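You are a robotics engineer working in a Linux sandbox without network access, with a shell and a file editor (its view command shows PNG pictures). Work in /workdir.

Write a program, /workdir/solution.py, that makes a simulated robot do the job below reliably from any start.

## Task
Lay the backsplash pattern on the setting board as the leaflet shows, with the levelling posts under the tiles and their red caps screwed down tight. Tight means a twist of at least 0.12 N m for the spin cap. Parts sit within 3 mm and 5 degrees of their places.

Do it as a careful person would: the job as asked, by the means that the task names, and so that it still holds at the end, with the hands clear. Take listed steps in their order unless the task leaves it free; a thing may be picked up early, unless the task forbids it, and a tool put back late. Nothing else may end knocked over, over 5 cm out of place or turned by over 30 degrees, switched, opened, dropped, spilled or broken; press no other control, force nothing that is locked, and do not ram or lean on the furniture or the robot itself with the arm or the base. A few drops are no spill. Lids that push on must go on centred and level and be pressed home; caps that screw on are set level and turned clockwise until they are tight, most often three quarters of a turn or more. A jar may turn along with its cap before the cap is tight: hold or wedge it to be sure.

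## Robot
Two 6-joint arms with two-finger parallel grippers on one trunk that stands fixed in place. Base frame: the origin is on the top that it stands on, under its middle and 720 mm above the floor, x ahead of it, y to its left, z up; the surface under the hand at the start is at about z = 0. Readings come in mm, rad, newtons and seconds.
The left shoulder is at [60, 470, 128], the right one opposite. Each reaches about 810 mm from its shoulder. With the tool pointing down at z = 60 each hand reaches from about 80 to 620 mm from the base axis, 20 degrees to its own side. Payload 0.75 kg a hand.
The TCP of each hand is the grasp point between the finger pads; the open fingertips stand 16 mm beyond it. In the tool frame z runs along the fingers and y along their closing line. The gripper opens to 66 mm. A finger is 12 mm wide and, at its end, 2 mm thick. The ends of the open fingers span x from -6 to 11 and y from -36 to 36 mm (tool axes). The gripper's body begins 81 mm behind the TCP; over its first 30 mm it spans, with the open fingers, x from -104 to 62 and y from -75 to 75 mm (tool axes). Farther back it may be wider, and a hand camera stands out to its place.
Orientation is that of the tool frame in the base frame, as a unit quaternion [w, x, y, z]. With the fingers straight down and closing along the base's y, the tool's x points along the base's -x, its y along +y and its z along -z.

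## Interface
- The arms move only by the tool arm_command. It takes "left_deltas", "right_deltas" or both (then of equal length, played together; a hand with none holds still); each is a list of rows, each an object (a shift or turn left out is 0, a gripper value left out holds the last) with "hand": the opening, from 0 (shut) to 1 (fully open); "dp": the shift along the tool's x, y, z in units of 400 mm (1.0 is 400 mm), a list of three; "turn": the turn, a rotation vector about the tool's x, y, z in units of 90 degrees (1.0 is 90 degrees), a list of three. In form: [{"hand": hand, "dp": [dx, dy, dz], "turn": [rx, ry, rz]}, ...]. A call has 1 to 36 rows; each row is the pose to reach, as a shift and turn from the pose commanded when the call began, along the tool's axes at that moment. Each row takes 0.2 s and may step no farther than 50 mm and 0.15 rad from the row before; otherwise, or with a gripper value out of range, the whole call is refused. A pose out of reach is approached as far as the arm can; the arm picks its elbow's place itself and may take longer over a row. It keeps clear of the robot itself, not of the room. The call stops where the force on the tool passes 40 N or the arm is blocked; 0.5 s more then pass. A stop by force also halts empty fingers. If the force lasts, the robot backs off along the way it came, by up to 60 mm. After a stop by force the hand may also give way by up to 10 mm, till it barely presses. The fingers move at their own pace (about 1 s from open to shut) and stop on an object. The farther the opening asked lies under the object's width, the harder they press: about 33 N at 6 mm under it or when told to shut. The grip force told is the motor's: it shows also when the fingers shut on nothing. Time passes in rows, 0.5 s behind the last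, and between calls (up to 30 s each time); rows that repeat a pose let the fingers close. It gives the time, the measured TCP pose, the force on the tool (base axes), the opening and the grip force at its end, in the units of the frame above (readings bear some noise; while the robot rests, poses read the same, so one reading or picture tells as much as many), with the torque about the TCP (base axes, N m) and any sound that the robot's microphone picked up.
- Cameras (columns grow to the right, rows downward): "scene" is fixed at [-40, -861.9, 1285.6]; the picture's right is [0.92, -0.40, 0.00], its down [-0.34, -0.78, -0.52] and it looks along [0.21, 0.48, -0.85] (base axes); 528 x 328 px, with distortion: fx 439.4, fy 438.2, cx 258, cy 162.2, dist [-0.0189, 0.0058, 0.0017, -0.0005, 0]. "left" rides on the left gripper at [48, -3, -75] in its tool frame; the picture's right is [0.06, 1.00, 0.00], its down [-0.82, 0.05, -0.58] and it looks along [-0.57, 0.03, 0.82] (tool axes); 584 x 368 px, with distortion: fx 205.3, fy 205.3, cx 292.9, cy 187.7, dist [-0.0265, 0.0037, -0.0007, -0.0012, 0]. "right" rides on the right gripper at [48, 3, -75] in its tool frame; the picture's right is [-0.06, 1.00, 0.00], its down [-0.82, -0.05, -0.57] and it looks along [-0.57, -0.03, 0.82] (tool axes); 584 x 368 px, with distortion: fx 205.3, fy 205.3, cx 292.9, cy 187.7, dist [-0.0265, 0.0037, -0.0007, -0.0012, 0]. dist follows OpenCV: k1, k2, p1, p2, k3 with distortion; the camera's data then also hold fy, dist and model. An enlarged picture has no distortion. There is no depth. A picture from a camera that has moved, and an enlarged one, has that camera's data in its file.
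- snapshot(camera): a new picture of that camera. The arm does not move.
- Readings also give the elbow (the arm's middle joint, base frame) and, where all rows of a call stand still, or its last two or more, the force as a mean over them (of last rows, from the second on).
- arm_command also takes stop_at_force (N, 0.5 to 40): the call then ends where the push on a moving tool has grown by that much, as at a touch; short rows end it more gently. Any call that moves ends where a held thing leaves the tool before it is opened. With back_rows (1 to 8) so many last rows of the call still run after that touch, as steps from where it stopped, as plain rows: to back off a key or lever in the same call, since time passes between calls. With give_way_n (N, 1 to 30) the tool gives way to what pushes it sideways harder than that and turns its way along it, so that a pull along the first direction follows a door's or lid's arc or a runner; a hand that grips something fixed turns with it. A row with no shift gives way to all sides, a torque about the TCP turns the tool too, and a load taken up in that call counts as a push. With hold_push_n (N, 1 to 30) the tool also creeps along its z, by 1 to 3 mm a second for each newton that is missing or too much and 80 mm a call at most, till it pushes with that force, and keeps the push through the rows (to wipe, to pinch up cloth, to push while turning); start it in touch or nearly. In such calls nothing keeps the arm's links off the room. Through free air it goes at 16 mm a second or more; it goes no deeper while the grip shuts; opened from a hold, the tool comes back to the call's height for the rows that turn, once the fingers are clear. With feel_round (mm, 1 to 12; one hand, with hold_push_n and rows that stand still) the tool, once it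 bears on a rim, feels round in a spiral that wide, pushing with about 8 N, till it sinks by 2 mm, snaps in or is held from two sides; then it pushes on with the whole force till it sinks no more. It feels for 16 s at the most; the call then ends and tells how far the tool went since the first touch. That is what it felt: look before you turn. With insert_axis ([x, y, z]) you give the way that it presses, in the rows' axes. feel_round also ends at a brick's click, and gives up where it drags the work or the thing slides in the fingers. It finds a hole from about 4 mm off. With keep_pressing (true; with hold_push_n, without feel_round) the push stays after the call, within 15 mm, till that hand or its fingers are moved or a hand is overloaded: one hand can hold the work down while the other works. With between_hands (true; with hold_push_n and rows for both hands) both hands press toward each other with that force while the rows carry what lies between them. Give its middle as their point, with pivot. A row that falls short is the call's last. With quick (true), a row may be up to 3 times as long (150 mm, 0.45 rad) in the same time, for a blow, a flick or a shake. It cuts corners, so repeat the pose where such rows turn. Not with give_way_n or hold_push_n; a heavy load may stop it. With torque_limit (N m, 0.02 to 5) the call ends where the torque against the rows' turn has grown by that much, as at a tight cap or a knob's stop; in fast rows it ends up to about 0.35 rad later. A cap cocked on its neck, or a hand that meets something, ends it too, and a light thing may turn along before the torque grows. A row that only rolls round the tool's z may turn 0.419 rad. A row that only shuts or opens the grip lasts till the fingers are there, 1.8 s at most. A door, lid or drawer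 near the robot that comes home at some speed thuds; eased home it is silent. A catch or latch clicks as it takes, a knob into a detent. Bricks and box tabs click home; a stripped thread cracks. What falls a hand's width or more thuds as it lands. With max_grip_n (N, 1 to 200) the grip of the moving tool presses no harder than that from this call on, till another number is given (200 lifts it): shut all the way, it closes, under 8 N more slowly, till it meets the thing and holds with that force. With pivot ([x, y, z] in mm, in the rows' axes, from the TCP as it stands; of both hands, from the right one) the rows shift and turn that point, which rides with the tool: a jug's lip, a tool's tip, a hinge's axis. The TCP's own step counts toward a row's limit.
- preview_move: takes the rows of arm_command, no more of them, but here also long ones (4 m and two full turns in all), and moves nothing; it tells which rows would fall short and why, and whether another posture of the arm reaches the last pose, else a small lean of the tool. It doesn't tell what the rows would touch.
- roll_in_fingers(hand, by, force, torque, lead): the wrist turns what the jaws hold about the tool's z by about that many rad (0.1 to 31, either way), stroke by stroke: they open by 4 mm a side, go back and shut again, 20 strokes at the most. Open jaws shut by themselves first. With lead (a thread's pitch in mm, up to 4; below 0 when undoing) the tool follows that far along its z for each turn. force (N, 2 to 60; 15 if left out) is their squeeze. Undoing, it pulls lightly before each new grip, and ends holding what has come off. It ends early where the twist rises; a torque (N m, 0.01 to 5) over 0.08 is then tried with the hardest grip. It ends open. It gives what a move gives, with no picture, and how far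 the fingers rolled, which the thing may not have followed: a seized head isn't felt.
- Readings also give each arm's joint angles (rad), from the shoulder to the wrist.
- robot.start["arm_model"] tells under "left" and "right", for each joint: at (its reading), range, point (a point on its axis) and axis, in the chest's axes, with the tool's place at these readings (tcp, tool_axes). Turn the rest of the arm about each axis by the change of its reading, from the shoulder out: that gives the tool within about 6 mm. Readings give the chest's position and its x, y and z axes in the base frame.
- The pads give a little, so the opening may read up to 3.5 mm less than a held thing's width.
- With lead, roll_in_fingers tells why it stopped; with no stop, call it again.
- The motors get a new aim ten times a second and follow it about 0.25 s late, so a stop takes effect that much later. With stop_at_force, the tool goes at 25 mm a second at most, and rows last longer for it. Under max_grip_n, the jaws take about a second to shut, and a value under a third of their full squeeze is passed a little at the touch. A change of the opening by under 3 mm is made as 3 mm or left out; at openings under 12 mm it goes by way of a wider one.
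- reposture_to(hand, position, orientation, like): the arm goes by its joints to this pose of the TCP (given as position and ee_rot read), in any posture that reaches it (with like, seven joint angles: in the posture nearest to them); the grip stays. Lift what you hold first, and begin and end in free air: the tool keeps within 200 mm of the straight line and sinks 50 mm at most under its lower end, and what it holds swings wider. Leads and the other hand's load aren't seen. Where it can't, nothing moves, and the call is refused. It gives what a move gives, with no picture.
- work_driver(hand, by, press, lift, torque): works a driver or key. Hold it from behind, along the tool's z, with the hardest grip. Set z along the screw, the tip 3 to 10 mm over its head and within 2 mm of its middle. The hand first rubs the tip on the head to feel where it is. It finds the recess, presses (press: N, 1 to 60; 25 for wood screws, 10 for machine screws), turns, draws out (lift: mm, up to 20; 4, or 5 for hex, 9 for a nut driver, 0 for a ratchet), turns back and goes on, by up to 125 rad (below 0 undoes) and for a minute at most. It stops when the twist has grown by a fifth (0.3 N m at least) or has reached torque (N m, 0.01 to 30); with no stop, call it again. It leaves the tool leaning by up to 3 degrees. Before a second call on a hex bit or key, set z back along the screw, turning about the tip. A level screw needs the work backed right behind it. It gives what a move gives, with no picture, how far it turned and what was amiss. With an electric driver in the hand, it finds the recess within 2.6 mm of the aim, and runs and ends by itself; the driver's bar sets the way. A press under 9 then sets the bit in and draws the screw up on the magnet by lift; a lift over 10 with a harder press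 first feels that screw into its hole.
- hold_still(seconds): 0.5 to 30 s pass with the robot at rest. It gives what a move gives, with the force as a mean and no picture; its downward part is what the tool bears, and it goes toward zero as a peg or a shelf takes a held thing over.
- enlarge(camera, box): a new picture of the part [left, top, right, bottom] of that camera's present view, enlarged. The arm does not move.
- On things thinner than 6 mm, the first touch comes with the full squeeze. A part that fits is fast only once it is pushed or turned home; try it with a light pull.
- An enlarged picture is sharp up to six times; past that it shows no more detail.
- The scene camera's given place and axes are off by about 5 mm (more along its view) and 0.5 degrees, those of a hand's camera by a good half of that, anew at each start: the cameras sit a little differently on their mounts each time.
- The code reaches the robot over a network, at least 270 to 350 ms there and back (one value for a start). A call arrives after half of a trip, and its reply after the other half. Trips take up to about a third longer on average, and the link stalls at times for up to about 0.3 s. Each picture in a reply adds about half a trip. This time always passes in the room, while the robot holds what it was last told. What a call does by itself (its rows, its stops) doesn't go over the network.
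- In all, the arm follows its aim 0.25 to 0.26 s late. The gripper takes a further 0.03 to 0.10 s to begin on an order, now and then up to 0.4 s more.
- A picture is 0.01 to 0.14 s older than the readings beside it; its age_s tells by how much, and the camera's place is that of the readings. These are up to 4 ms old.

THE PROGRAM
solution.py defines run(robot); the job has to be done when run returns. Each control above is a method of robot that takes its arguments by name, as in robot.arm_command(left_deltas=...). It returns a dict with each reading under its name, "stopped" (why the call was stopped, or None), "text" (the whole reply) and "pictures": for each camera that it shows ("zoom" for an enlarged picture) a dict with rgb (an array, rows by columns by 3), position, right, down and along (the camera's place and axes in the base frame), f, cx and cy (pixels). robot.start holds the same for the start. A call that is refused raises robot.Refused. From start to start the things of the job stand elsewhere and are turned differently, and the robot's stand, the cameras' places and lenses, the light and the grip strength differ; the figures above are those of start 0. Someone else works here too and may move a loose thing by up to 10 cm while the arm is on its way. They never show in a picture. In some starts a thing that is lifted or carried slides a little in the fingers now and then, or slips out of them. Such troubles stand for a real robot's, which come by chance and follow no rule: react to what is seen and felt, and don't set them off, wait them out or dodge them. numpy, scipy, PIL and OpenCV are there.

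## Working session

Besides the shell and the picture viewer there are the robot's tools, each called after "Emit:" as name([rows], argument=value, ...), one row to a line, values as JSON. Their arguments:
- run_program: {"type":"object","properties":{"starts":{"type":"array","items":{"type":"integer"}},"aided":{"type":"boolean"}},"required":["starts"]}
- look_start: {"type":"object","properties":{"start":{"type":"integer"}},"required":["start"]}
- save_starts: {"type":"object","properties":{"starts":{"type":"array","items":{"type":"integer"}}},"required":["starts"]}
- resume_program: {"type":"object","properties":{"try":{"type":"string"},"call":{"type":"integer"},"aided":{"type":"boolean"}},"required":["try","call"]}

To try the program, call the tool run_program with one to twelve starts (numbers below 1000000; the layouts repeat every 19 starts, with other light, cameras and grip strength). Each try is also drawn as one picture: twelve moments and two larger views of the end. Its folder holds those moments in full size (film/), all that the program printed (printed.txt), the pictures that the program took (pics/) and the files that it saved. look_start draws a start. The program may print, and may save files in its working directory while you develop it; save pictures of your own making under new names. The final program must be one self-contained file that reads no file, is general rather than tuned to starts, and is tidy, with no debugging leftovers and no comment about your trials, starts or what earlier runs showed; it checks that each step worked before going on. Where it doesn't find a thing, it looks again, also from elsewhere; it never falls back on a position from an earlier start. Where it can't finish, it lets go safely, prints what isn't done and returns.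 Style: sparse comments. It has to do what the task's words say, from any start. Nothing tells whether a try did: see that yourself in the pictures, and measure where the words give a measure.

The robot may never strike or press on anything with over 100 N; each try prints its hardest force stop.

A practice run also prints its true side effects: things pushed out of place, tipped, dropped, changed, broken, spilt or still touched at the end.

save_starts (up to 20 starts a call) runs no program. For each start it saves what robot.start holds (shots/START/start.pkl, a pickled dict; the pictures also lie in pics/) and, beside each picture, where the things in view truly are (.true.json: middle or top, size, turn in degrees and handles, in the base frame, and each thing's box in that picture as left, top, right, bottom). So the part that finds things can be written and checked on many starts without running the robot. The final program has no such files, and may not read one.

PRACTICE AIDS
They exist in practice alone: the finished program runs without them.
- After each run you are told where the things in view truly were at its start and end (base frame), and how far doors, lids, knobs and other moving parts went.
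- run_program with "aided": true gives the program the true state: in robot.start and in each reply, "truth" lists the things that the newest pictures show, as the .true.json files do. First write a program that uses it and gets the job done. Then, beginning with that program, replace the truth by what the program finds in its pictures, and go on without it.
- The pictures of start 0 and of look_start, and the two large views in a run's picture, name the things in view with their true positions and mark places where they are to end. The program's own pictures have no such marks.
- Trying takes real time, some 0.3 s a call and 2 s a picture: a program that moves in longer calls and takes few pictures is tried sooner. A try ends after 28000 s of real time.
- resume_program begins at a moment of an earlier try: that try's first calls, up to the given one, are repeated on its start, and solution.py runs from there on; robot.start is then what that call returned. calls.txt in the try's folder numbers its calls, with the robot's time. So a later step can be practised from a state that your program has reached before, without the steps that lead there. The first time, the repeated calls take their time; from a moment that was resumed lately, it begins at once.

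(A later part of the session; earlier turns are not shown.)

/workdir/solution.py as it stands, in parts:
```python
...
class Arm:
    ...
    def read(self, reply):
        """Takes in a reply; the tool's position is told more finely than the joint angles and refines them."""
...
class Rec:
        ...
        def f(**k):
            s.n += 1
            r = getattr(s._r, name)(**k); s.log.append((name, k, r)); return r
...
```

```bash
cd /workdir; cat src/40_view.py src/45_board.py src/50_calib.py src/55_parts.py
```

```text
# ---------------------------------------------------------------- pictures

class View:
    """A picture of a hand camera with the arm's joint angles at that moment."""

    def __init__(self, picture, arm):
        self.arm, self.q, self.opening, self.holding = arm, arm.q.copy(), arm.opening, arm.load is not None
        self.rgb = np.asarray(picture['rgb'])[..., :3]
        self.height, self.width = self.rgb.shape[:2]
        self.focal = np.array([picture['f'], picture.get('fy') or picture['f']])
        self.centre = np.array([picture['cx'], picture['cy']])
        self.dist = np.zeros(5) if picture.get('dist') is None else np.array(picture['dist'], float)
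        r, g, b = np.moveaxis(np.log(self.rgb.astype(np.float32) + 20), -1, 0)
        self.colour = np.dstack([(r + g + b) / 3, r - g, b - g])
        self.warmth = r - b
        self.locate()

    def locate(self, tool=None):
        self.tool = self.arm.tool_at(self.q) if tool is None else tool
        self.camera = self.tool @ self.arm.mount
        self.eye = self.camera[:3, 3]

    def project(self, X):
        """Pixels of points given in the camera's frame."""
        z = np.maximum(X[..., 2], 1e-3)
        x, y = X[..., 0] / z, X[..., 1] / z
        k1, k2, p1, p2, k3 = self.dist
        r = np.minimum(x * x + y * y, 4.0)
        g = 1 + r * (k1 + r * (k2 + r * k3))
        bent = [x * g + 2 * p1 * x * y + p2 * (r + 2 * x * x), y * g + p1 * (r + 2 * y * y) + 2 * p2 * x * y]
        return np.stack(bent, -1) * self.focal + self.centre

    def pixels(self, X):
        return self.project(apply(inv(self.camera), X))

    def inside(self, uv, margin=0.0):
        return ((uv >= margin) & (uv <= (self.width - 1 - margin, self.height - 1 - margin))).all(-1)

    def clear(self, blockers=(), grow=1.0):
        """Mask of the pixels that neither the fingers nor the blockers (shape, pose) cover."""
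        mask = np.ones((self.height, self.width), np.uint8)
        for side in (-1, 1):
            self.paint(mask, apply(self.tool, finger(side, self.opening, grow)), 0)
        if self.holding:
            self.paint(mask, apply(self.tool @ flat(2, 0), box(24, self.opening + 3.5, -24, 14)), 1)
        for shape, T in blockers:
            for solid in shape.solids:
                self.paint(mask, apply(T, solid.corners + grow * np.sign((solid.corners - solid.corners.mean(0)).round(2))), 0)
        return mask

    def paint(self, mask, corners, value):
        local = apply(inv(self.camera), corners)
        local = local[local[:, 2] > 4]
        if len(local) > 2:
            outline = cv2.convexHull(np.clip(self.project(local), -2e4, 2e4).astype(np.float32))
            cv2.fillConvexPoly(mask, outline.round().astype(np.int32), value)


def sample(image, uv, nearest=False):
    grid = uv.reshape(-1, uv.shape[-2], 2).astype(np.float32)
    mode, border = (cv2.INTER_NEAREST, cv2.BORDER_CONSTANT) if nearest else (cv2.INTER_LINEAR, cv2.BORDER_REPLICATE)
    return cv2.remap(image, grid, None, mode, borderMode=border).reshape(uv.shape[:-1] + image.shape[2:])


def frame_at(view, X, ways):
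    """Pixels of edge points with the edges' directions and normals in the picture."""
    uv = view.pixels(X)
    along = view.pixels(X + 0.1 * ways) - uv
    along /= np.linalg.norm(along, axis=1, keepdims=True) + 1e-12
    return uv, along, along[:, ::-1] * (-1, 1)


class Marks:
    """Points of a model, each with the places along its normal where the picture shows an edge."""

    def __init__(self, view, points, normals, places, weights, unit):
        self.view, self.points, self.normals = view, points, normals
        self.places, self.weights, self.unit = places, weights, unit

    def misses(self, T):
        """Distances to the edges in mm, for the model at T."""
        at = (self.view.pixels(apply(T, self.points)) * self.normals).sum(1)
        return (at[:, None] - self.places) / self.unit[:, None]

    def slopes(self, T):
        here = self.misses(T)[:, 0]
        return np.stack([(self.misses(T @ twist(d))[:, 0] - here) / d.sum() for d in np.diag([0.01] * 3 + [1e-4] * 3)], 1)

    def matches(self, T, width):
        """The likeliest edge of each point: its distance and weight."""
        misses = self.misses(T)
        weights = self.weights / (1 + (misses / width) ** 2) ** 2
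        rows, best = np.arange(len(misses)), weights.argmax(1)
        return misses[rows, best], weights[rows, best]


def adjust(marks, T, prior, spread, width, rounds=3, noise=0.6):
    """Moves the model onto its marks; spread tells how far it may lie from the prior in its own axes."""
    for _ in range(rounds):
        H = np.diag(1 / np.square(spread))
        g = H @ untwist(inv(prior) @ T)
        for m in marks:
            J = m.slopes(T)
            miss, weight = m.matches(T, width)
            H = H + J.T @ (J * weight[:, None]) / noise ** 2
            g = g + J.T @ (weight * miss) / noise ** 2
        T = T @ twist(-np.linalg.solve(H, g))
    return T


def spread(across, height, tilt, turn):
    return np.r_[across, across, height, np.radians([tilt, tilt, turn])]


def edge_marks(view, T, points, ways, middle, reach, clear, judge, choices=3):
    """Finds colour steps within reach mm of the model's edges; judge(inner, outer, index) rates each by its two sides."""
    X = apply(T, points)
    uv, along, normal = frame_at(view, X, ways @ T[:3, :3].T)
    normal = normal * np.sign(((uv - view.pixels(apply(T, middle))) * normal).sum(1) + 1e-9)[:, None]
    depth = apply(inv(view.camera), X)[:, 2]
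    keep = np.nonzero((depth > 20) & view.inside(uv, 2) & (sample(clear, uv, True) > 0))[0]
    if len(keep) < 5:
        return None
    uv, along, normal, unit = uv[keep], along[keep], normal[keep], view.focal[0] / depth[keep]
    step = max(0.5, np.median(unit) / 8)
    count = int(reach * np.median(unit) / step) + 8
    k = np.arange(-count, count + 1)
    line = uv[:, None] + normal[:, None] * (k * step)[:, None]
    profile = np.mean([sample(view.colour, line + along[:, None] * d * step) for d in (-4, -2, 0, 2, 4)], axis=0)
    slope = np.linalg.norm(ndimage.gaussian_filter1d(profile, 1.5, axis=1, order=1) * (1, 1.3, 1.3), axis=2)
    usable = ndimage.minimum_filter1d(sample(clear, line, True), 5, axis=1, mode='constant') > 0
    peak = (slope >= np.roll(slope, 1, 1)) & (slope > np.roll(slope, -1, 1)) & usable
    peak[:, :6] = peak[:, -6:] = False
    floor = 2.0 * np.median(slope) + 0.006
    rating = peak * slope ** 2 / (slope ** 2 + floor ** 2)
    smooth = ndimage.uniform_filter1d(profile, 3, axis=1)
    rating = rating * judge(np.roll(smooth, 5, 1), np.roll(smooth, -5, 1), keep)
    rows, best = np.arange(len(keep))[:, None], np.argsort(-rating, axis=1)[:, :choices]
    before, at, after = (slope[rows, np.clip(best + d, 0, 2 * count)] for d in (-1, 0, 1))
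    fine = np.clip((after - before) / np.maximum(4 * at - 2 * before - 2 * after, 1e-9), -0.5, 0.5)
    places = (uv * normal).sum(1)[:, None] + (k[best] + fine) * step
    return Marks(view, points[keep], normal, places, rating[rows, best], unit)


def search(marks, T, limits, width=0.6, samples=500, rounds=7):
    """Best small motion of the model onto its marks, by sampling ever more narrowly."""
    rng = np.random.default_rng(0)
    slopes = np.concatenate([m.slopes(T) for m in marks]).astype(np.float32)
    misses = np.concatenate([m.misses(T) for m in marks]).astype(np.float32)
    weights = np.concatenate([m.weights for m in marks]).astype(np.float32)
    some = slice(None, None, max(1, len(slopes) // 150))
    slopes, misses, weights = slopes[some], misses[some], weights[some]
    elite, size = np.zeros((1, 6)), np.array(limits)
    for _ in range(rounds):
        moves = np.r_[elite, elite[rng.integers(len(elite), size=samples)] + rng.normal(size=(samples, 6)) * size]
        blur = max(width, 0.3 * np.sqrt(np.mean(np.square(slopes @ np.diag(size)).sum(1))))
        gaps = (moves.astype(np.float32) @ slopes.T)[..., None] + misses
        scores = (weights / (1 + (gaps / blur) ** 2)).max(2).mean(1) - 0.004 * np.square(moves / limits).sum(1)
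        elite, size = moves[np.argsort(-scores)[:12]], size * 0.55
    return T @ twist(elite[0])

# ---------------------------------------------------------------- board

BED_HEIGHT = 22.0
BOARD_SIZE = np.array([216.0, 298.0])
ROW_RIBS = (-91, -38, 15, 68, 91)
CROSS_RIBS = ((-132.5, -79.5, 26.5, 132.5), (-132.5, -26.5, 79.5, 132.5), (-132.5, -26.5, 26.5, 132.5), (-132.5, 0, 132.5))
RIB_WIDTH, RIB_HEIGHT = 2.5, 3.5
RECESSES = ((-38, 53), (-38, -106), (15, -53))


def rib_points(step=4.0):
    points, ways = [], []
    for i, x in enumerate(ROW_RIBS):
        joints = np.concatenate(CROSS_RIBS[max(i - 1, 0):i + 1])
        for y in np.arange(-128, 128.1, step):
            if np.abs(joints - y).min() > 5 and not any(x == a and abs(y - b) < 18 for a, b in RECESSES):
                points.append((x, y, RIB_HEIGHT / 2))
                ways.append((0, 1, 0))
    for i, ribs in enumerate(CROSS_RIBS):
        for y in ribs:
            for x in np.arange(ROW_RIBS[i] + 7, ROW_RIBS[i + 1] - 6, step):
                points.append((x, y, RIB_HEIGHT / 2))
                ways.append((1, 0, 0))
    return np.array(points, float), np.array(ways, float)


RIBS, RIB_WAYS = rib_points()


def seek_board(view, cell=2.5):
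    """Rough pose of the board and a score, by matching the ribs' pattern in a top view."""
    xs, ys = np.arange(0, 700, cell), np.arange(-500, 500, cell)
    X = np.dstack(np.meshgrid(xs, ys, [BED_HEIGHT], indexing='ij'))
    uv = view.pixels(X)
    seen = view.inside(uv) & (apply(inv(view.camera), X)[..., 2] > 10)
    top = sample(cv2.GaussianBlur(view.warmth, (0, 0), 0.7), uv)
    top = np.clip(cv2.morphologyEx(top, cv2.MORPH_TOPHAT, np.ones((5, 5), np.uint8)) - 0.08, 0, 0.25) * seen
    top = cv2.GaussianBlur(top.astype(np.float32), (0, 0), 1.3)
    found = []
    for yaw in np.radians(np.arange(-24, 25, 2.0)):
        for scale in (0.94, 1.0, 1.06):
            pattern = np.zeros((141, 141), np.float32)
            cells = np.round(RIBS @ rot(2, yaw).T * scale / cell).astype(int) + 70
            np.add.at(pattern, (cells[:, 0], cells[:, 1]), 1)
            pattern = cv2.GaussianBlur(pattern, (0, 0), 1) - cv2.GaussianBlur(pattern, (0, 0), 5)
            match = cv2.filter2D(top, -1, pattern, borderType=cv2.BORDER_CONSTANT)
            i, j = np.unravel_index(match.argmax(), match.shape)
            found.append((match[i, j], xs[i], ys[j], yaw))
    score, x, y, yaw = max(found)
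    return flat(x, y, BED_HEIGHT, yaw), score


def rib_marks(view, T, reach, clear):
    """Finds the orange ribs within about reach mm of where the board at T would show them."""
    X = apply(T, RIBS)
    uv, along, normal = frame_at(view, X, RIB_WAYS @ T[:3, :3].T)
    foot = np.cross(RIB_WAYS, UP) * RIB_WIDTH
    flanks = np.stack([((view.pixels(apply(T, RIBS + d)) - uv) * normal).sum(1)
                       for d in (foot - UP * RIB_HEIGHT / 2, -foot - UP * RIB_HEIGHT / 2, UP * RIB_HEIGHT / 2)], 1)
    step = np.maximum(np.ptp(flanks, axis=1) / 2, 1.5) / 4
    middle = (flanks.max(1) + flanks.min(1)) / 2
    shown = np.all([sample(clear, uv + normal * (middle + d * step)[:, None], True) > 0 for d in (-5, 0, 5)], axis=0)
    keep = np.nonzero(shown & (apply(inv(view.camera), X)[:, 2] > 20))[0]
    if len(keep) < 5:
        return None
    uv, along, normal, step, middle = uv[keep], along[keep], normal[keep], step[keep], middle[keep]
    count = int(reach * 2) + 12
    k = np.arange(-count, count + 1)
    line = uv[:, None] + normal[:, None] * (middle[:, None] + k * step[:, None])[..., None]
    profile = np.mean([sample(view.warmth, line + (along * d * step[:, None])[:, None]) for d in (-3, -1.5, 0, 1.5, 3)], axis=0)
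    smooth = ndimage.uniform_filter1d(profile, 3, axis=1)
    ground = np.maximum(np.roll(smooth, 9, 1), np.roll(smooth, -9, 1))
    within = view.inside(line)
    ridge = (ndimage.uniform_filter1d(smooth, 7, axis=1) - ground) * np.roll(within, 10, 1) * np.roll(within, -10, 1)
    ridge[:, :11] = ridge[:, -11:] = 0
    rows, best = np.arange(len(keep)), (ridge * (1 - 0.3 * (k / count) ** 2)).argmax(1)
    strength, near = ridge[rows, best], np.arange(-8, 9)
    mass = profile[rows[:, None], np.clip(best[:, None] + near, 0, 2 * count)] - (ground[rows, best] + 0.3 * strength)[:, None]
    mass = np.clip(mass, 0, 0.4 * np.abs(strength)[:, None]) + 1e-9
    places = (uv * normal).sum(1) + (k[best] + mass @ near / mass.sum(1)) * step
    good = strength > max(0.08, 0.3 * np.percentile(strength, 80))
    return Marks(view, RIBS[keep], normal, places[:, None], good[:, None] * 1.0, 1.8 * step)


def fit_board(view, prior, limits, reaches=(4, 3, 2), blockers=()):
    """Pose of the board in one view, with the count and the share of the rib points that agree with it."""
    clear, T, marks = view.clear(blockers), prior, None
    for reach in reaches:
        marks = rib_marks(view, T, reach, clear)
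        if marks is None:
            return prior, 0, 0.0
        T = adjust([marks], T, prior, limits, max(0.35, reach / 4), 4)
    agree = (np.abs(marks.misses(T)) < 0.6) & (marks.weights > 0)
    return T, int(agree.sum()), agree.mean()

# ---------------------------------------------------------------- calibration

# Shift from the board's middle, height, yaw and lean of the right hand; mirrored for the left.
CALIBRATION = ((-20, -40, 200, 0, 0), (-110, -70, 150, 0, 0.5), (-50, -70, 105, -0.4, -0.25), (-10, -20, 140, -1.5, 0),
               (0, -60, 110, 0.8, 0), (30, -50, 140, 2.5, 0.25), (-10, -150, 160, 1.4, 0.45), (10, -290, 210, 1.6, 0.55))


def mirrored(arm, x, y, z, yaw=0.0, lean=0.0):
    """A pose given for the right hand, for either hand."""
    s = SIDE[arm.name]
    return pointing_down((x, s * y, z), s * yaw, lean)


def within_reach(arm, T, bend=0.45):
    """The pose drawn toward the arm's shoulder as far as needed."""
    back = (shoulder(arm.name) - T[:3, 3]) * (1, 1, 0)
    for share in np.arange(0, 0.6, 0.01):
        nearer = flat(*(back * share)) @ T
        if arm.joints(nearer, bend) is not None:
            return nearer
    return None


class Sighting:
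    """The board's pose in the frame of a view's camera, with a matrix that weighs errors in it."""

    def __init__(self, view):
        self.view = view
        guess, _ = seek_board(view)
        T, count, share = fit_board(view, guess, spread(50, 50, 10, 10), (14, 10, 6, 4, 3, 2))
        self.good = count >= 100 and share > 0.65
        if self.good:
            marks = rib_marks(view, T, 2, view.clear())
            J, weight = marks.slopes(T), marks.matches(T, 0.5)[1]
            doubt = 0.36 * np.linalg.inv(J.T @ (J * weight[:, None])) + np.diag([0.2] * 3 + [1e-3] * 3) ** 2
            self.board, self.whiten = inv(view.camera) @ T, np.linalg.inv(np.linalg.cholesky(doubt))


def calibrate(arm, sightings):
    """Fits the arm's joint offsets and camera mount; returns the board's pose as that arm reckons it."""
    first = sightings[0].view.camera @ sightings[0].board
    level = flat(first[0, 3], first[1, 3], BED_HEIGHT, yaw_of(first))
    loose = np.r_[spread(50, 6, 0.4, 6), spread(4, 6, 0.4, 0.4), 1e-5, 0.02, 0.02, 0.06, 0.06, 0.06]

    def unpack(x):
        x = x * loose
        arm.mount, arm.offset = arm.told_mount @ twist(x[6:12]), x[12:]
        return level @ twist(x[:6])

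    def errors(x):
        board = unpack(x)
        seen = [forward(arm.name, s.view.q + arm.offset) @ arm.mount @ s.board for s in sightings]
        return np.concatenate([s.whiten @ untwist(inv(T) @ board) for s, T in zip(sightings, seen)] + [x])

    return unpack(least_squares(errors, np.zeros(18), loss='soft_l1', f_scale=1.5).x)

# ---------------------------------------------------------------- parts

def face_points(shape, count):
    marks = np.linspace(-1, 1, count) * {POST: 0.42, CAP: 0.24}.get(shape, 0.33)
    return np.dstack(np.meshgrid(marks, marks, [0.06 if shape is POST else 0.95])).reshape(-1, 3) * shape.size


def face_colour(view, shape, T, clear):
    """Median colour of the part's top as the view shows it, or None."""
    uv = view.pixels(apply(T, face_points(shape, 9)))
    shown = sample(clear, uv, True) > 0
    return np.median(sample(view.colour, uv)[shown], axis=0) if shown.sum() >= 5 else None


def likeness(colours, own, shading=0.6):
    gap = colours - own
    return np.exp(-0.5 * (np.square(gap[..., 1:]).sum(-1) / (0.1 + 0.3 * np.hypot(*own[1:])) ** 2 + (gap[..., 0] / shading) ** 2))


def part_marks(view, shape, T, reach, clear, own):
    seen = face_colour(view, shape, T, clear)
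    own = own if seen is None else seen
    if own is None:
        return None
    points, ways, outline = shape.edges(apply(inv(T), view.eye))

    def judge(inner, outer, index):
        fits = 0.25 + 0.75 * np.clip(0.3 + 1.5 * (likeness(inner, own) - likeness(outer, own)), 0, 1)
        return np.where(outline[index, None], fits, 0.4)

    return edge_marks(view, T, points, ways, shape.size * UP / 2, reach, clear, judge)


def fit_part(views, shape, prior, limits, blockers=(), own=None):
    """Pose of a part near the prior and the share of its edges that the views confirm."""
    masks = [view.clear(blockers) for view in views]
    T, marks = prior, []
    for reach in (2.5 * max(limits[:2]) + 0.7 * limits[5] * shape.size[0] + 1.1, 2.0, 1.2):
        marks = [m for m in (part_marks(v, shape, T, reach, c, own) for v, c in zip(views, masks)) if m is not None]
        if not marks:
            return prior, 0.0
        width = max(0.35, 0.8 / np.median(np.concatenate([m.unit for m in marks])))
        if reach > 2:
            T = search(marks, T, limits, 1.5 * width)
        T = adjust(marks, T, prior, limits, width * (2 if reach > 2 else 1), noise=2 * width)
    found = np.concatenate([m.matches(T, 2 * width)[1] for m in marks])
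    return T, np.mean(found > 0.2)


def grain(view, unit, clear):
    """Field of the picture's edge directions, as doubled angles; unit is the pixels to a millimetre."""
    smooth = cv2.GaussianBlur(view.colour * np.float32([1, 1.3, 1.3]), (0, 0), max(0.7, 0.25 * unit))
    du, dv = (cv2.Sobel(smooth, -1, *d, scale=0.125) for d in ((1, 0), (0, 1)))
    power = (du * du + dv * dv).sum(2)
    field = np.dstack([(du * du - dv * dv).sum(2), 2 * (du * dv).sum(2)])
    return (field * (clear / (power + 9 * np.median(power) + (0.03 / unit) ** 2))[..., None]).astype(np.float32)


def evidence(views, shape, poses, own, blur, blockers=()):
    """How well the views show the part at each of the poses, which come with like ones next to each other."""
    edges, colours = np.zeros(len(poses)), np.zeros(len(poses))
    for view in views:
        clear = view.clear(blockers)
        unit = view.focal[0] / np.linalg.norm(poses[:, :3, 3].mean(0) - view.eye)
        field = cv2.GaussianBlur(grain(view, unit, clear), (0, 0), blur * unit)
        alike = np.where(clear, likeness(view.colour, own, 0.3), 0.5).astype(np.float32)
        for batch in np.array_split(np.arange(len(poses)), len(poses) // 300 + 1):
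            points, ways, _ = shape.edges(apply(inv(poses[batch[len(batch) // 2]]), view.eye))
            some = slice(None, None, len(points) // (90 if len(poses) > 100 else 1000) + 1)
            local = (inv(view.camera) @ poses[batch])[:, :3].astype(np.float32)
            uv, ahead, face = (view.project(X.astype(np.float32) @ local[..., :3].transpose(0, 2, 1) + local[:, None, :, 3])
                               for X in (points[some], points[some] + 0.5 * ways[some], face_points(shape, 4)))
            du, dv = np.moveaxis(ahead - uv, -1, 0)
            found = sample(field, uv, True)
            edges[batch] += ((found[..., 0] * (dv * dv - du * du) - 2 * found[..., 1] * du * dv) / (du * du + dv * dv + 1e-9)).mean(1)
            colours[batch] += sample(alike, face).mean(1)
    return edges / len(views) * (1 if shape is POST else 0.2 + 0.8 * colours / len(views))


def locate(views, shape, poses, own, limits, blockers=(), likely=None, count=5):
    """The pose among these that explains the views best, refined, with the share of its edges that they confirm."""
    scores, corners = evidence(views, shape, poses, own, 1.0, blockers), np.array(box(*shape.size[:2], 0, shape.size[2]))
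    places, starts = poses[:, :3, :3] @ corners.T + poses[:, :3, 3:], [] if likely is None else [likely]
    while len(starts) < count and scores.max() > -1:
        starts.append(poses[scores.argmax()])
        scores[np.linalg.norm(places - places[scores.argmax()], axis=1).max(1) < 3.5] = -1
    fits = [fit_part(views, shape, T, limits, blockers, own) for T in starts]
    ratings = [share * evidence(views, shape, T[None], own, 0.3, blockers)[0] for T, share in fits]
    ratings[0] *= 1.0 if likely is None else 1.15
    return fits[np.argmax(ratings)]


def variants(T, **ranges):
    """The pose shifted along and turned about its own axes by all combinations of the ranges (mm and degrees)."""
    axes = [np.asarray(ranges.get(name, [0.0]), float) for name in ('x', 'y', 'z', 'roll', 'pitch', 'yaw')]
    moves = np.stack(np.meshgrid(*axes, indexing='ij'), -1).reshape(-1, 6)
    poses = np.tile(np.eye(4), (len(moves), 1, 1))
    poses[:, :3, :3], poses[:, :3, 3] = Rotation.from_rotvec(moves[:, 3:], degrees=True).as_matrix(), moves[:, :3]
    return T @ poses


def steps(limit, step):
    count = int(limit / step)
    return np.arange(-count, count + 1) * step
```

```bash
cd /workdir; cat src/60_survey.py src/70_plan.py src/75_pattern.py; cat dev/j1.py dev/rec.py dev/mk.sh dev/lib.py
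```

```text
# ---------------------------------------------------------------- survey

KINDS = {'post': POST, 'trim': TRIM, 'green': LONG, 'white': LONG, 'orange': SQUARE, 'blue': SQUARE, 'cap': CAP}
STOCK = {'post': 3, 'trim': 2, 'green': 3, 'white': 3, 'orange': 2, 'blue': 1, 'cap': 3}
# Brightness, red and blue of the parts against the table's.
COLOURS = {'post': (-0.03, 0.06, -0.07), 'trim': (-0.11, -0.24, 0.28), 'green': (0.22, -0.04, -0.29), 'white': (0.5, 0.06, -0.07),
           'orange': (0.0, 0.6, -0.47), 'blue': (-0.07, -0.27, 0.29), 'cap': (-0.22, 0.9, -0.18)}

BOARD = Shape('board', [Solid(box(*BOARD_SIZE, -BED_HEIGHT, 0), 500)])
EASEL_FRONT, EASEL_SLOPE = 230.0, 1.85
EASEL = Shape('leaflet', [Solid([(EASEL_FRONT + x, y, z - BED_HEIGHT) for y in (-215, 215)
                                 for x, z in ((0, 0), (205, 0), (205, 205 * EASEL_SLOPE))], 500)])
ARM_FOOT = Shape('arm foot', [Solid(turned([(r, 0), (r, z)], 16), 500) for r, z in ((108, 22), (66, 78), (52, 170))])
MAST = Shape('mast', [Solid(turned([(62, 0), (62, 50)], 16), 500), Solid(turned([(40, 0), (40, 600)], 16), 500)])


def rib_solids():
    ends = [((x, y), (x_next, y)) for x, x_next, ribs in zip(ROW_RIBS, ROW_RIBS[1:], CROSS_RIBS) for y in ribs]
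    for x in ROW_RIBS:
        ys = sorted([-132.5, 132.5] + [y + gap for at, y in RECESSES if at == x for gap in (-13.75, 13.75)])
        ends += [((x, a), (x, b)) for a, b in zip(ys[::2], ys[1::2])]
    return [Solid([np.add(corner, (*end, 0)) for end in pair for corner in box(RIB_WIDTH, RIB_WIDTH, 0, RIB_HEIGHT)], 500) for pair in ends]


SPACERS = Shape('ribs', rib_solids())


def fixtures(board):
    return [(BOARD, board), (EASEL, board), (MAST, np.eye(4))] + [(ARM_FOOT, flat(*shoulder(name)[:2])) for name in SIDE]


class Part:
    def __init__(self, kind, T, score=1.0):
        self.kind, self.shape, self.pose, self.score = kind, KINDS[kind], T, score
        self.failed, self.colour, self.held = [], None, None

    @property
    def at(self):
        return self.pose[:2, 3]

    @property
    def astray(self):
        """Whether it lies anywhere but flat on the table."""
        return self.pose[2, 3] > 2.5 or tilt_of(self.pose) > 0.05

    def sits_at(self, place):
        """Whether it is down in that place; for a cap, whether it is on the stem there."""
        off = inv(place) @ self.pose
        if self.shape is CAP:
            return np.hypot(*off[:2, 3]) < 3 and off[2, 3] < 14 and tilt_of(off) < 0.2
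        foot = np.array(box(*self.shape.size[:2], 0, 0))
        gaps = apply(off @ flat(0, 0, 0, wrap(yaw_of(off), self.shape.period) - yaw_of(off)), foot) - foot
        return np.abs(gaps[:, :2]).max() < 2.6 and gaps[:, 2].max() < 1.8

    def covers(self, xy, margin=10.0):
        return (np.abs(apply(inv(self.pose), [*xy, self.pose[2, 3]])[:2]) < self.shape.size[:2] / 2 + margin).all()


class Grid:
    """A top view's cells over a rectangle of the table."""

    def __init__(self, low, high, cell):
        self.low, self.cell = np.array(low, float), cell
        self.xy = np.dstack(np.meshgrid(*(np.arange(a, b, cell) for a, b in zip(low, high)), indexing='ij'))
        self.shape = self.xy.shape[:2]

    def fill(self, image, corners, value):
        cells = (corners[:, :2] - self.low)[:, ::-1] / self.cell
        cv2.fillConvexPoly(image, (cv2.convexHull(cells.astype(np.float32)) * 16).round().astype(np.int32), value, shift=4)

    def cover(self, things):
        image = np.zeros(self.shape, np.uint8)
        for shape, T in things:
            for solid in shape.solids:
                self.fill(image, apply(T, solid.corners), 1)
        return image > 0


def ramp(value, low, high):
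    return np.clip((value - low) / (high - low), 0, 1)


def colour_share(kind, colour):
    """How well colours, taken against the table's, fit a kind of part."""
    light, red, blue = np.moveaxis(colour, -1, 0)
    if kind == 'white':
        return ramp(light, 0.1, 0.3) * ramp(blue, -0.24, -0.16) * ramp(blue - red, 0.1, 0.0)
    if kind == 'green':
        return ramp(-blue - 1.5 * np.maximum(red, 0), 0.08, 0.2)
    if kind == 'orange':
        return ramp(red, 0.15, 0.35) * ramp(-blue - 0.45 * red, -0.05, 0.05)
    if kind == 'cap':
        return ramp(red, 0.2, 0.45) * ramp(-blue - 0.45 * red, 0.05, -0.05)
    return ramp(blue - red, 0.05, 0.2)


def top_view(views, grid, height, fixed):
    """Colours at a height above the table, taken against the table's own, and where they are known."""
    X = np.dstack([grid.xy, np.full(grid.shape, height)])
    free = ~grid.cover(fixed)
    total, weights = np.zeros(X.shape, np.float32), np.zeros(grid.shape, np.float32)
    for view in views:
        local = apply(inv(view.camera), X)
        uv, distance = view.project(local), np.linalg.norm(local, axis=2)
        seen = (sample(view.clear(fixed, 2.0), uv, True) > 0) & (local[..., 2] > 40) & (distance < 2.2 * view.eye[2]) & free
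        if seen.sum() > 500:
            colour = sample(view.colour, uv)
            weight = seen * (300 / distance) ** 6
            total += (colour - np.median(colour[seen][::7], axis=0)) * weight[..., None]
            weights += weight
    colour, known = total / (weights[..., None] + 1e-9), weights > 0
    coarse = ndimage.median_filter(colour[::8, ::8], size=(13, 13, 1), mode='nearest')
    return (colour - cv2.resize(coarse, grid.shape[::-1])) * known[..., None], known


def outline_box(grid, size, yaw, grow=0.0):
    half = int(np.hypot(*size[:2]) / 2 / grid.cell) + 8
    xy = np.dstack(np.mgrid[-half:half + 1, -half:half + 1]) * grid.cell @ rot(2, yaw)[:2, :2]
    return np.abs(xy) - size[:2] / 2 - grow


def peaks(grid, scores, yaws, floor, count):
    best, found = cv2.GaussianBlur(scores.max(0), (0, 0), 1.0), []
    while len(found) < count and best.max() > floor:
        i, j = np.unravel_index(best.argmax(), best.shape)
        found.append((flat(*grid.xy[i, j], 0, yaws[scores[:, i, j].argmax()]), best[i, j]))
        best[np.linalg.norm(grid.xy - grid.xy[i, j], axis=2) < 20] = 0
    return found


def coloured_spots(kind, grid, colour):
    shape, share = KINDS[kind], colour_share(kind, colour).astype(np.float32)
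    yaws = np.arange(0, shape.period, np.radians(7.5)) if shape.period else [0.0]
    scores = []
    for yaw in yaws:
        outside = outline_box(grid, shape.size, yaw)
        outside = outside.max(2) if shape.period else np.linalg.norm(outside + shape.size[:2] / 2, axis=2) - 15
        inner, rim = outside < -1, np.abs(outside - (6 if shape.period else 16)) < 3
        scores.append(cv2.filter2D(share, -1, (inner / inner.sum() - rim / rim.sum()).astype(np.float32)))
    return peaks(grid, np.array(scores), yaws, 0.3, 2 * STOCK[kind] + 3)


def post_spots(grid, colour, free):
    """Places where straight edges frame a plate of the post's size."""
    slopes = [cv2.Sobel(cv2.GaussianBlur(colour * (1, 2, 2), (0, 0), 0.7), -1, *d, scale=0.125) for d in ((0, 1), (1, 0))]
    power = (slopes[0] ** 2 + slopes[1] ** 2).sum(2)
    yaws, scores = np.radians(np.arange(0, 180, 10)), []
    for yaw in yaws:
        outside, score = outline_box(grid, POST.size, yaw), 0
        for axis, way in enumerate(rot(2, yaw)[:2, :2].T):
            facing = ((slopes[0] * way[0] + slopes[1] * way[1]) ** 2).sum(2)
            side = (np.abs(outside[..., axis]) < 1.2) & (outside[..., 1 - axis] < -1)
            edge = (2 * facing - power) / (power + 0.02 ** 2) * free
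            score = score + cv2.filter2D(edge.astype(np.float32), -1, (side / side.sum() / 2).astype(np.float32))
        scores.append(score * free)
    return peaks(grid, np.array(scores), yaws, 0.15, 9)


def nearest_views(views, T, blockers, count=3):
    middle = apply(T, [[0, 0, 10]])
    shown = [v for v in views if apply(inv(v.camera), middle)[0, 2] > 40 and sample(v.clear(blockers, 4.0), v.pixels(middle), True)[0]]
    return sorted(shown, key=lambda v: np.linalg.norm(v.eye - middle))[:count]


def distinct(candidates, floor):
    parts = []
    for part in sorted(candidates, key=lambda part: -part.score):
        if part.score > floor and not any(part.covers(other.at) or other.covers(part.at) for other in parts):
            parts.append(part)
    return parts


def find_parts(views, grid, fixed):
    """The loose parts that the views show on the table."""
    colour, known = top_view(views, grid, 12.0, fixed)
    found = []
    for kind, shape in KINDS.items():
        for T, score in coloured_spots(kind, grid, colour) if shape is not POST else ():
            limits = spread(2, 0.5, 0.1, 4) if shape.period else spread(4, 0.5, 0.1, 0.1)
            T, share = fit_part(nearest_views(views, T, fixed), shape, T, limits, fixed)
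            found.append(Part(kind, T, score * (share if shape.period else 0.5 + 0.5 * share)))
    parts, posts = distinct(found, 0.3), []
    colour, known = top_view(views, grid, 2.0, fixed)
    taken = ndimage.binary_dilation(grid.cover([(p.shape, p.pose) for p in parts]), iterations=4)
    for T, score in post_spots(grid, colour, ndimage.binary_erosion(known, iterations=2) & ~taken):
        middle = colour[np.linalg.norm(grid.xy - T[:2, 3], axis=2) < 11]
        grey = ramp(np.linalg.norm(np.median(middle, axis=0)[1:] - COLOURS['post'][1:]), 0.12, 0.05)
        shaded = 0.5 + 0.5 * ramp(np.percentile(middle[:, 0], 5), 0.0, -0.1)
        if grey > 0:
            near = nearest_views(views, T, fixed)
            fits = [fit_part(near, POST, T @ flat(0, 0, 0, turn), spread(2, 0.5, 0.1, 5), fixed) for turn in (0, np.pi / 2)]
            T, share = max(fits, key=lambda fit: fit[1])
            posts.append(Part('post', T, 2 * score * share * grey * shaded))
    return parts + distinct(posts, 0.2)

# ---------------------------------------------------------------- planning

FINGERTIPS = np.array([2.7, 0.0, 16.0])
LEANS = (0.0, 0.12, -0.12, 0.24, -0.24, 0.36, -0.36, 0.48, 0.6)
HOVER = 48.0
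# Height of the fingertips and the places along the part where it may be taken. At the first, the camera sees both its ends.
HOLDS = {LONG: (3.5, (-8, 0, 10, -22, 22, -36, 36)), SQUARE: (3.5, (0, 12, -12)), TRIM: (4.0, (-20, -34, -48, 0, 25, 48)),
         CAP: (16.0, (-FINGERTIPS[0],)), POST: (4.5, (0,))}
# Ways to fit the fingers round a part: their play, shift to one side, rise, the margin that they need and the cost.
FITS = ([(14, 0, 0, 8, 0.0), (14, 0, 0, 2, 1.5), (8, 0, 0, 2, 3.0)]
        + [(play, aside, rise, 0, 5.0 + 0.3 * rise ** 2 + cost) for rise in (0, 1.5, 3, 4.5, 5.8)
           for play, aside, cost in ((8, 0, 0), (14, 5.5, 1), (14, -5.5, 1), (4, 0, 2))]
        + [(4, 0, 2, -2, 22.0)])
FITS.sort(key=lambda fit: fit[-1])


def block(x, y, z, step=12.0):
    return np.stack(np.meshgrid(*(np.linspace(a, b, int((b - a) / step) + 2) for a, b in (x, y)), z), -1).reshape(-1, 3)


# Rail, bracket, camera and wrist of the gripper.
BODY = np.concatenate([block((-18, 18), (-75, 75), (-73, -101)), block((-118, -35), (-22, 22), (-97, -140)),
                       block((38, 62), (-9, 9), (-73, -95)), block((-40, 40), (-40, 40), (-130, -220), 30.0)])


def finger_points(opening):
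    rings = np.r_[np.linspace(*FINGER[:2], 15), np.linspace(*FINGER[1:3], 4), FINGER[3:]]
    return np.array([(x, side * (opening / 2 + y), z) for z, x0, x1, thick in rings
                     for side in (-1, 1) for y in (0, thick) for x in np.linspace(x0, x1, 6)])


def underside(shape):
    half = shape.size[:2] / 2
    return block((-half[0], half[0]), (-half[1], half[1]), (0.0,), 7.0)


class Terrain(Grid):
    """Heights of all that stands on the table, or finely of the part of it round a point."""

    def __init__(self, board, things, near=None):
        super().__init__(*(((-200, -950), (950, 950), 2.0) if near is None else (near - 200, near + 200, 0.5)))
        height, self.grown = np.zeros(self.shape, np.float32), {}
        self.fill(height, apply(board, BOARD.solids[0].corners), BED_HEIGHT)
        for x, y in RECESSES:
            self.fill(height, apply(board @ flat(x, y), box(31, 25, 0, 0)), BED_HEIGHT - 3)
        solids = [apply(T, solid.corners) for shape, T in things if shape not in (EASEL, BOARD) for solid in shape.solids]
        for corners in sorted(solids, key=lambda corners: corners[:, 2].max()):
            self.fill(height, corners, float(corners[:, 2].max()))
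        depth = (self.xy - board[:2, 3]) @ board[:2, 0] - EASEL_FRONT
        self.grown[0] = np.where(self.cover([(EASEL, board)]), 10 + EASEL_SLOPE * depth, height).astype(np.float32)

    def under(self, points, margin=0):
        """Greatest height within margin mm of each point."""
        if margin not in self.grown:
            disc = cv2.getStructuringElement(cv2.MORPH_ELLIPSE, (2 * int(abs(margin) / self.cell) + 1,) * 2)
            self.grown[margin] = (cv2.dilate if margin > 0 else cv2.erode)(self.grown[0], disc)
        cells = np.clip(np.round((points[..., :2] - self.low) / self.cell).astype(int), 0, np.array(self.shape) - 1)
        return self.grown[margin][cells[..., 0], cells[..., 1]]

    def room(self, points, margin):
        return (points[:, 2] - self.under(points, margin)).min()

    def resting(self, shape, poses):
        """The level poses lowered and tilted until the part's foot bears on the terrain."""
        half = shape.size[:2] / 2 - 0.6
        foot = block((-half[0], half[0]), (-half[1], half[1]), (0.0,), 2.2)[:, :2]
        if shape is CAP:
            foot = foot[np.abs(np.linalg.norm(foot, axis=1) - 17) < 1.3]
        else:
            foot = foot[(np.abs(foot) > half - 0.1).any(1) | (np.arange(len(foot)) % 23 == 0)]
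        ground = self.under(foot @ poses[:, :2, :2].transpose(0, 2, 1) + poses[:, None, :2, 3])
        foot, slopes = foot.astype(np.float32), np.zeros((len(poses), 2), np.float32)
        for softness in np.geomspace(5, 0.12, 22, dtype=np.float32):
            gaps = ground - slopes @ foot.T
            bearing = np.exp(np.maximum(gaps - gaps.max(1, keepdims=True), -20 * softness) / softness)
            slopes += 1.2 * softness * (bearing @ foot) / bearing.sum(1, keepdims=True) / np.square(half, dtype=np.float32)
        rested = poses.copy()
        rested[:, 2, 3] = (ground - slopes @ foot.T).max(1)
        tilts = np.c_[slopes[:, 1], -slopes[:, 0], np.zeros(len(poses))]
        rested[:, :3, :3] = poses[:, :3, :3] @ Rotation.from_rotvec(np.arcsin(np.clip(tilts, -0.7, 0.7))).as_matrix()
        return rested


class Grasp:
    """An arm's way to hold a part that lies at a pose; tool is the hand's pose in the part's frame."""

    def __init__(self, shape, T, way, turn):
        self.shape, self.way = shape, way
        self.arm, shift, lean = way
        self.pose = T @ flat(0, 0, 0, turn)
        height, shifts = HOLDS[shape]
        self.tool = pointing_down((shift, 0, height + 3 * abs(lean)), 0, lean) @ flat(*-FINGERTIPS)
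        self.cost = abs(shift - shifts[0]) / 12 + 12 * lean ** 2 + 2 * abs(lean)
        self.play = self.slack = self.margin = None

    def fit(self, play, aside, rise, margin, cost):
        self.tool = flat(0, aside, rise) @ self.tool
        self.play, self.slack, self.margin = play, play / 2 - abs(aside), margin
        self.cost += cost

    def likeness(self, other):
        gap = untwist(inv(other.pose @ other.tool) @ self.pose @ self.tool) / (30, 30, 30, 0.35, 0.35, 0.35)
        return np.exp(-gap @ gap) * (self.arm is other.arm)


def ways_to_hold(arms, shape, leans=LEANS):
    return [(arm, shift, lean) for arm in arms for shift in HOLDS[shape][1] for lean in leans]


def grasps(shape, T, terrain, ways, fits=FITS, failed=()):
    """The cheapest grasp of a part at T, for each way to hold it that can be reached and leaves room."""
    fingers = {play: finger_points(shape.width + play) for play in {fit[0] for fit in fits}}
    found = {}
    for way in ways:
        centre = shoulder(way[0].name)
        if np.linalg.norm(T[:2, 3] - centre[:2]) > 660 + 230 * abs(way[2]):
            continue
        for turn in np.arange(0, 2 * np.pi - 0.01, shape.period or np.pi / 8):
            grasp = Grasp(shape, T, way, turn)
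            tool = grasp.pose @ grasp.tool
            high = grasp.arm.joints(raised(tool, HOVER), 0.35)
            low = None if high is None else grasp.arm.joints(tool)
            if low is None or terrain.room(apply(tool, BODY), 8) < 6:
                continue
            for fit in fits:
                if terrain.room(apply(grasp.pose @ flat(0, *fit[1:3]) @ grasp.tool, fingers[fit[0]]), fit[3]) > 0.4:
                    grasp.fit(*fit)
                    own_foot = np.linalg.norm((apply(tool, [(0, -50, -40), (0, 50, -40)]) - centre)[:, :2], axis=1).min()
                    grasp.cost += 3 * (terrain.room(apply(tool, BODY), 16) < 14) + max(150 - own_foot, 0) / 3
                    grasp.cost += 4 * max(0.85 - high[2], 0) + 0.08 * low[5] ** 2 + 2 * max(abs(low[5]) - 2.6, 0)
                    grasp.cost += sum(6 * grasp.likeness(other) for other in failed)
                    if way not in found or grasp.cost < found[way].cost:
                        found[way] = grasp
                    break
    return found


def releases(shape, T, terrain, ways):
    return grasps(shape, T, terrain, ways, [(4, 0, 0, 2, 0.0)])


def best_pair(takes, gives):
    pairs = [(takes[way].cost + gives[way].cost, takes[way], gives[way]) for way in takes if way in gives]
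    return min(pairs, key=lambda pair: pair[0], default=(np.inf, None, None))


def cheapest(found, count):
    return sorted(found, key=lambda way: found[way].cost)[:count]


def best_relay(shape, takes, gives, terrain):
    """Cost and first leg of the best way to put a part down on a free spot and take it up anew."""
    if not takes or not gives:
        return np.inf, None, None
    ends = [shoulder(cheapest(found, 1)[0][0].name)[:2] for found in (takes, gives)]
    spots = np.dstack(np.meshgrid(np.arange(110, 560, 12), np.arange(-420, 421, 12))).reshape(-1, 2)
    spots = spots[np.argsort(np.max([np.abs(np.linalg.norm(spots - end, axis=1) - 400) for end in ends], axis=0))]
    footprint, best, tried = underside(shape), (np.inf, None, None), 0
    for spot in spots[terrain.under(spots, 16) == 0]:
        for yaw in np.arange(0, shape.period or 0.1, np.pi / 12):
            T = flat(*spot, 0, yaw)
            if terrain.room(apply(T, footprint), 8) >= 0:
                cost, take, give = best_pair(takes, grasps(shape, T, terrain, cheapest(takes, 5), FITS[:3]))
                if cost < best[0]:
                    cost += best_pair(grasps(shape, T, terrain, cheapest(gives, 6), FITS[:3]), gives)[0]
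                    best = min(best, (cost + (terrain.room(apply(T, footprint), 16) < 0), take, give), key=lambda pair: pair[0])
                tried += 1
        if tried > (150 if best[1] else 2000):
            break
    return best


def route(arm, goal, terrain, least=0):
    """Poses that lead the hand, with what it holds, to the goal clear of the terrain and at least so high."""
    low = finger_points(arm.opening)
    if arm.load:
        low = np.r_[low, apply(arm.load.held, underside(arm.load.shape))]

    def room(T):
        return min(terrain.room(apply(T, low), 8), terrain.room(apply(T, BODY), 16) - 4)

    def drawn(T, height, share):
        T = flat(*((shoulder(arm.name) - T[:3, 3]) * (share, share, 0))) @ raised(T, max(height - T[2, 3], 0))
        return within_reach(arm, T, 0.3)

    start = arm.tool
    enough = min(14.0, room(start) - 2, room(goal) - 2)
    for height, share in [(0, 0)] + [(height, share) for share in (0, 0.15, 0.3, -0.5) for height in (85, 105, 130, 170, 230)]:
        stops = [drawn(start, height, share), drawn(goal, height, share)]
        if height < least or any(T is None for T in stops):
            continue
        stops = [T for T, end in zip(stops, (start, goal)) if np.linalg.norm(T[:3, 3] - end[:3, 3]) > 3] + [goal]
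        joints = [arm.q] + [arm.joints(T, 0.2) for T in stops]
        if all(q is not None for q in joints) and all(
                room(arm.tool_at(q)) >= enough for a, b in zip(joints, joints[1:]) for q in arm.path(a, b, 10.0)):
            return stops
    raise Blocked('no free way for the %s hand' % arm.name)

# The leaflet's steps: kind of part and its place on the board.
PATTERN = ([('post', x, y) for x, y in RECESSES]
           + [('trim', 79.5, 66.25), ('trim', 79.5, -66.25)]
           + [('green', 41.5, 79.5), ('orange', 41.5, 0.0), ('white', 41.5, -79.5)]
           + [('blue', -11.5, 106.0), ('white', -11.5, 26.5), ('green', -11.5, -79.5)]
           + [('white', -64.5, 79.5), ('green', -64.5, -26.5), ('orange', -64.5, -106.0)]
           + [('cap', x, y) for x, y in RECESSES])
SEAT_HEIGHT = {'post': -3.0, 'cap': 12.0}


def seat(kind, x, y):
    """A part's final pose in the board's frame."""
    return flat(x, y, SEAT_HEIGHT.get(kind, 0.0), np.pi / 2)


def dodge(place, shape):
    """Shift across the row and turn that keep a tile 1 mm farther off the posts beside its place on the board."""
    beside = [(y - place[1, 3], np.sign(place[0, 3] - x)) for x, y in RECESSES
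              if abs(x - place[0, 3]) < 30 and abs(y - place[1, 3]) < shape.size[0] / 2 + 8]
    if len(beside) == 2:
        return 0.0, -beside[0][1] / beside[0][0]
    return (beside[0][1] if beside else 0.0), 0.0
def run(robot):
    robot = Rec(robot)
    try:
        job = Job(robot); job.get_bearings()
        for kind, x, y in PATTERN:
            checkpoint(job); job.put(kind, job.board @ seat(kind, x, y))
        checkpoint(job)
        job.visit(job.arms[0], within_reach(job.arms[0], pointing_down(job.board[:3, 3] + (-20, -30, 190), 0))); job.arms[0].look()
        for a in job.arms: job.park(a)
    except Exception as e:
        say(_tb.format_exc()); print('FAIL', len(job.laid), repr(e)[:200])
    finally:
        robot.save(); print('real', round(_tm.time() - robot.t0))

import pickle as _pk, time as _tm, os as _os, traceback as _tb, io as _io
np.set_printoptions(precision=2, suppress=True, linewidth=200)
class Rec:
    def __init__(s, robot): s._r = robot; s.start = robot.start; s.Refused = robot.Refused; s.log = [('start', {}, robot.start)]; s.t0 = _tm.time(); s.n = 0
    def __getattr__(s, name):
        def f(**k):
            s.n += 1
            r = getattr(s._r, name)(**k); s.log.append((name, k, r)); return r
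        return f
    def note(s, what, *a): s.log.append(('note', what, a))
    def save(s): _pk.dump(s.log, open('log.pkl', 'wb'))
_out = open('out.txt', 'w')
def say(*a): print(*a, file=_out, flush=True)
def job_state(job):
    pt = lambda p: (p.kind, p.pose, p.score)
    return dict(board=job.board, loose=[pt(p) for p in job.loose], laid=[pt(p) for p in job.laid], out=[a.name for a in job.out],
                arms={a.name: (a.base, a.offset, a.mount, a.told_mount, a.lag) for a in job.arms})
def restore(job, st):
    job.board = st['board']; job.loose = [Part(*p) for p in st['loose']]; job.laid = [Part(*p) for p in st['laid']]
    job.out = {a for a in job.arms if a.name in st['out']}
    for a in job.arms: a.base, a.offset, a.mount, a.told_mount, a.lag = st['arms'][a.name]
def checkpoint(job):
    job.robot.note('state', job_state(job)); say('CHECKPOINT', len(job.laid), 'call', job.robot.n)
    _pk.dump(job_state(job), open('state%d.pkl' % len(job.laid), 'wb'))
DEG = np.array([1, 1, 1, 57.3, 57.3, 57.3])
def extra(arm): return [l[:150] for l in arm.reply['text'].split('\n') if not l.startswith(('left_', 'right_', 'chest', 'time')) and 'joints allow' not in l]
#!/bin/bash
# mk.sh probe.py : solution = src + rec + probe
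cd /workdir; cat src/*.py dev/rec.py "$@" > solution.py; python3 -c "import ast;ast.parse(open('solution.py').read())"
import glob,pickle,sys,time,json,os
exec(''.join(open(f).read() for f in sorted(glob.glob('/workdir/src/*.py'))))
np.set_printoptions(precision=2,suppress=True,linewidth=220)
class FakeRobot:
    def __init__(s,start): s.start=start
def views_of(log):
    """rebuild the arms and the views of a log (uncalibrated)"""
    rb=FakeRobot(log[0][2]); arms={n:Arm(rb,n) for n in SIDE}; out=[]; truth={}
    for i,(name,k,r) in enumerate(log):
        if name=='note': out.append((i,k,r)); continue
        if 'left_joint angles' in r:
            for a in arms.values(): a.read(r)
        if name in('snapshot','enlarge') and k['camera'] in arms:
            a=arms[k['camera']]; p=r['pictures']['zoom' if name=='enlarge' else a.name]
            v=View(p,a); v.index=i; v.zoom=name=='enlarge'; v.truth=r.get('truth'); out.append((i,'view',v))
    return arms,out
def draw(view,shape,T,img=None,k=2,col=None):
    if img is None: img=cv2.resize(view.rgb,None,fx=k,fy=k,interpolation=cv2.INTER_CUBIC)
    P,D,o=shape.edges(apply(inv(T),view.eye))
    dots(img,view.pixels(apply(T,P[o])),k,col or (0,255,0)); dots(img,view.pixels(apply(T,P[~o])),k,col or (255,255,0))
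    return img
def dots(img,uv,k=1,col=(0,255,0),r=12):
    for u in uv:
        if np.abs(u).max()<5000: cv2.circle(img,(int(round(((u[0]+.5)*k-.5)*16)),int(round(((u[1]+.5)*k-.5)*16))),r,col,-1,cv2.LINE_AA,4)
    return img
def sheet(ims,cols=3,flip=True,out='/tmp/m.png',labels=None):
    H=max(i.shape[0] for i in ims);W=max(i.shape[1] for i in ims); o=np.zeros((H*((len(ims)+cols-1)//cols),W*cols,3),np.uint8)
    for n,i in enumerate(ims):
        if i.ndim==2: i=np.dstack([i]*3)
        o[n//cols*H:n//cols*H+i.shape[0],n%cols*W:n%cols*W+i.shape[1]]=i[::-1,::-1] if flip else i
        if labels: cv2.putText(o,str(labels[n]),(n%cols*W+3,n//cols*H+14),0,0.45,(255,255,0),1,cv2.LINE_AA)
    cv2.imwrite(out,o[...,::-1])
def shape_of(name): return POST if 'post' in name else CAP if 'cap' in name else TRIM if 'trim' in name else SQUARE if 'square' in name else LONG
def true_pose(t): return flat(t['centre'][0],t['centre'][1],t['foot_top_z'][0],np.radians(t['yaw']))
def load(s,run='007'):
    arms,ev=views_of(pickle.load(open(f'/workdir/runs/{run}_start{s}/log.pkl','rb')))
    B,c=pickle.load(open('/tmp/calib.pkl','rb'))[s]
    for n,a in arms.items():
        a.offset,a.mount=c[n][:2]
        if len(c[n])>2: a.base=c[n][2]
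    out={}
    for (i,k,r),(j,k2,v) in zip(ev,ev[1:]):
        if k2=='view' and k!='view': v.locate(); v.note=r; out.setdefault(k,[]).append(v)
    out['truth']=[r[0] for i,k,r in ev if k=='truth'][0]
    return arms,B,out
def kind_of(n): return 'post' if 'post' in n else 'cap' if 'cap' in n else 'trim' if 'trim' in n else n.split()[0]
def job_log(run,s):
    """calibrated views and notes of a job run"""
    log=pickle.load(open(f'/workdir/runs/{run}_start{s}/log.pkl','rb')); arms,ev=views_of(log)
    st=[r[0] for i,k,r in ev if k=='state'][0]
    for n,a in arms.items(): a.base,a.offset,a.mount=st['arms'][n][:3]
    last=None; notes=[]
    for i,k,r in ev:
        if k=='view': r.locate(); last=r
        else: notes.append((i,k,r,last))
    return log,arms,st['board'],notes,[r for i,k,r in ev if k=='view']
def recal(log,arms,notes,views):
    """calibrate anew from the log's first views (for logs made with an older calibration)"""
    first=[i for i,k,r,v in notes if k=='state'][0]; Bs={}
    for n,a in arms.items():
        S=[x for x in map(Sighting,[v for v in views if v.arm is a and v.index<first][:8]) if x.good]; Bs[n]=calibrate(a,S)
    B=flat(*np.mean([T[:2,3] for T in Bs.values()],0),BED_HEIGHT,np.mean([yaw_of(T) for T in Bs.values()]))
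    for n,a in arms.items(): a.base=B@inv(Bs[n])
    for v in views: v.locate()
    return B
DEG=np.array([1,1,1,57.3,57.3,57.3])
```

```bash
cd /workdir; cat > dev/lint.py <<'EOF'
import ast,sys,builtins,symtable,re
src=open(sys.argv[1] if len(sys.argv)>1 else 'solution.py').read()
top=symtable.symtable(src,'s','exec'); g={s.get_name() for s in top.get_symbols() if s.is_assigned() or s.is_imported() or s.is_namespace()}
used=set()
def walk(t):
    for s in t.get_symbols():
        if s.is_referenced() and (s.is_global() or t is top):
            used.add(s.get_name())
            if s.get_name() not in g and not hasattr(builtins,s.get_name()): print('undefined',s.get_name(),t.get_name(),t.get_lineno())
        if t.get_type()=='function' and s.is_assigned() and not s.is_referenced() and not s.is_parameter() and s.get_name()!='_' and not any(s.get_name() in [x.get_name() for x in c.get_symbols()] for c in t.get_children()): print('unused local',s.get_name(),t.get_name(),t.get_lineno())
    for c in t.get_children(): walk(c)
walk(top); print('unused globals',g-used)
tree=ast.parse(src)
attrs_set={n.attr for n in ast.walk(tree) if isinstance(n,ast.Attribute) and isinstance(n.ctx,ast.Store)}|{f.name for c in ast.walk(tree) if isinstance(c,ast.ClassDef) for f in c.body if isinstance(f,ast.FunctionDef)}
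attrs_get={n.attr for n in ast.walk(tree) if isinstance(n,ast.Attribute) and isinstance(n.ctx,ast.Load)}
print('attrs never read',{a for a in attrs_set-attrs_get if not a.startswith('__')})
own={n.attr for n in ast.walk(tree) if isinstance(n,ast.Attribute) and isinstance(n.value,ast.Name) and n.value.id in('self','arm','part','view','job','grasp','take','give','cap','shape','terrain','other')}
print('attrs never set',own-attrs_set)
EOF
dev/mk.sh dev/j1.py; python3 dev/lint.py
```

```text
unused local at path 196
unused local angles turned 328
unused local arc trim_corners 358
unused local here slopes 469
unused local board errors 690
unused local x rib_solids 818
unused local near find_parts 974
unused local merit views_round 1350
unused local view merit 1361
unused local pt job_state 1693
unused globals {'run', '_os', 'restore', '_io'}
attrs never read set()
attrs never set set()
```

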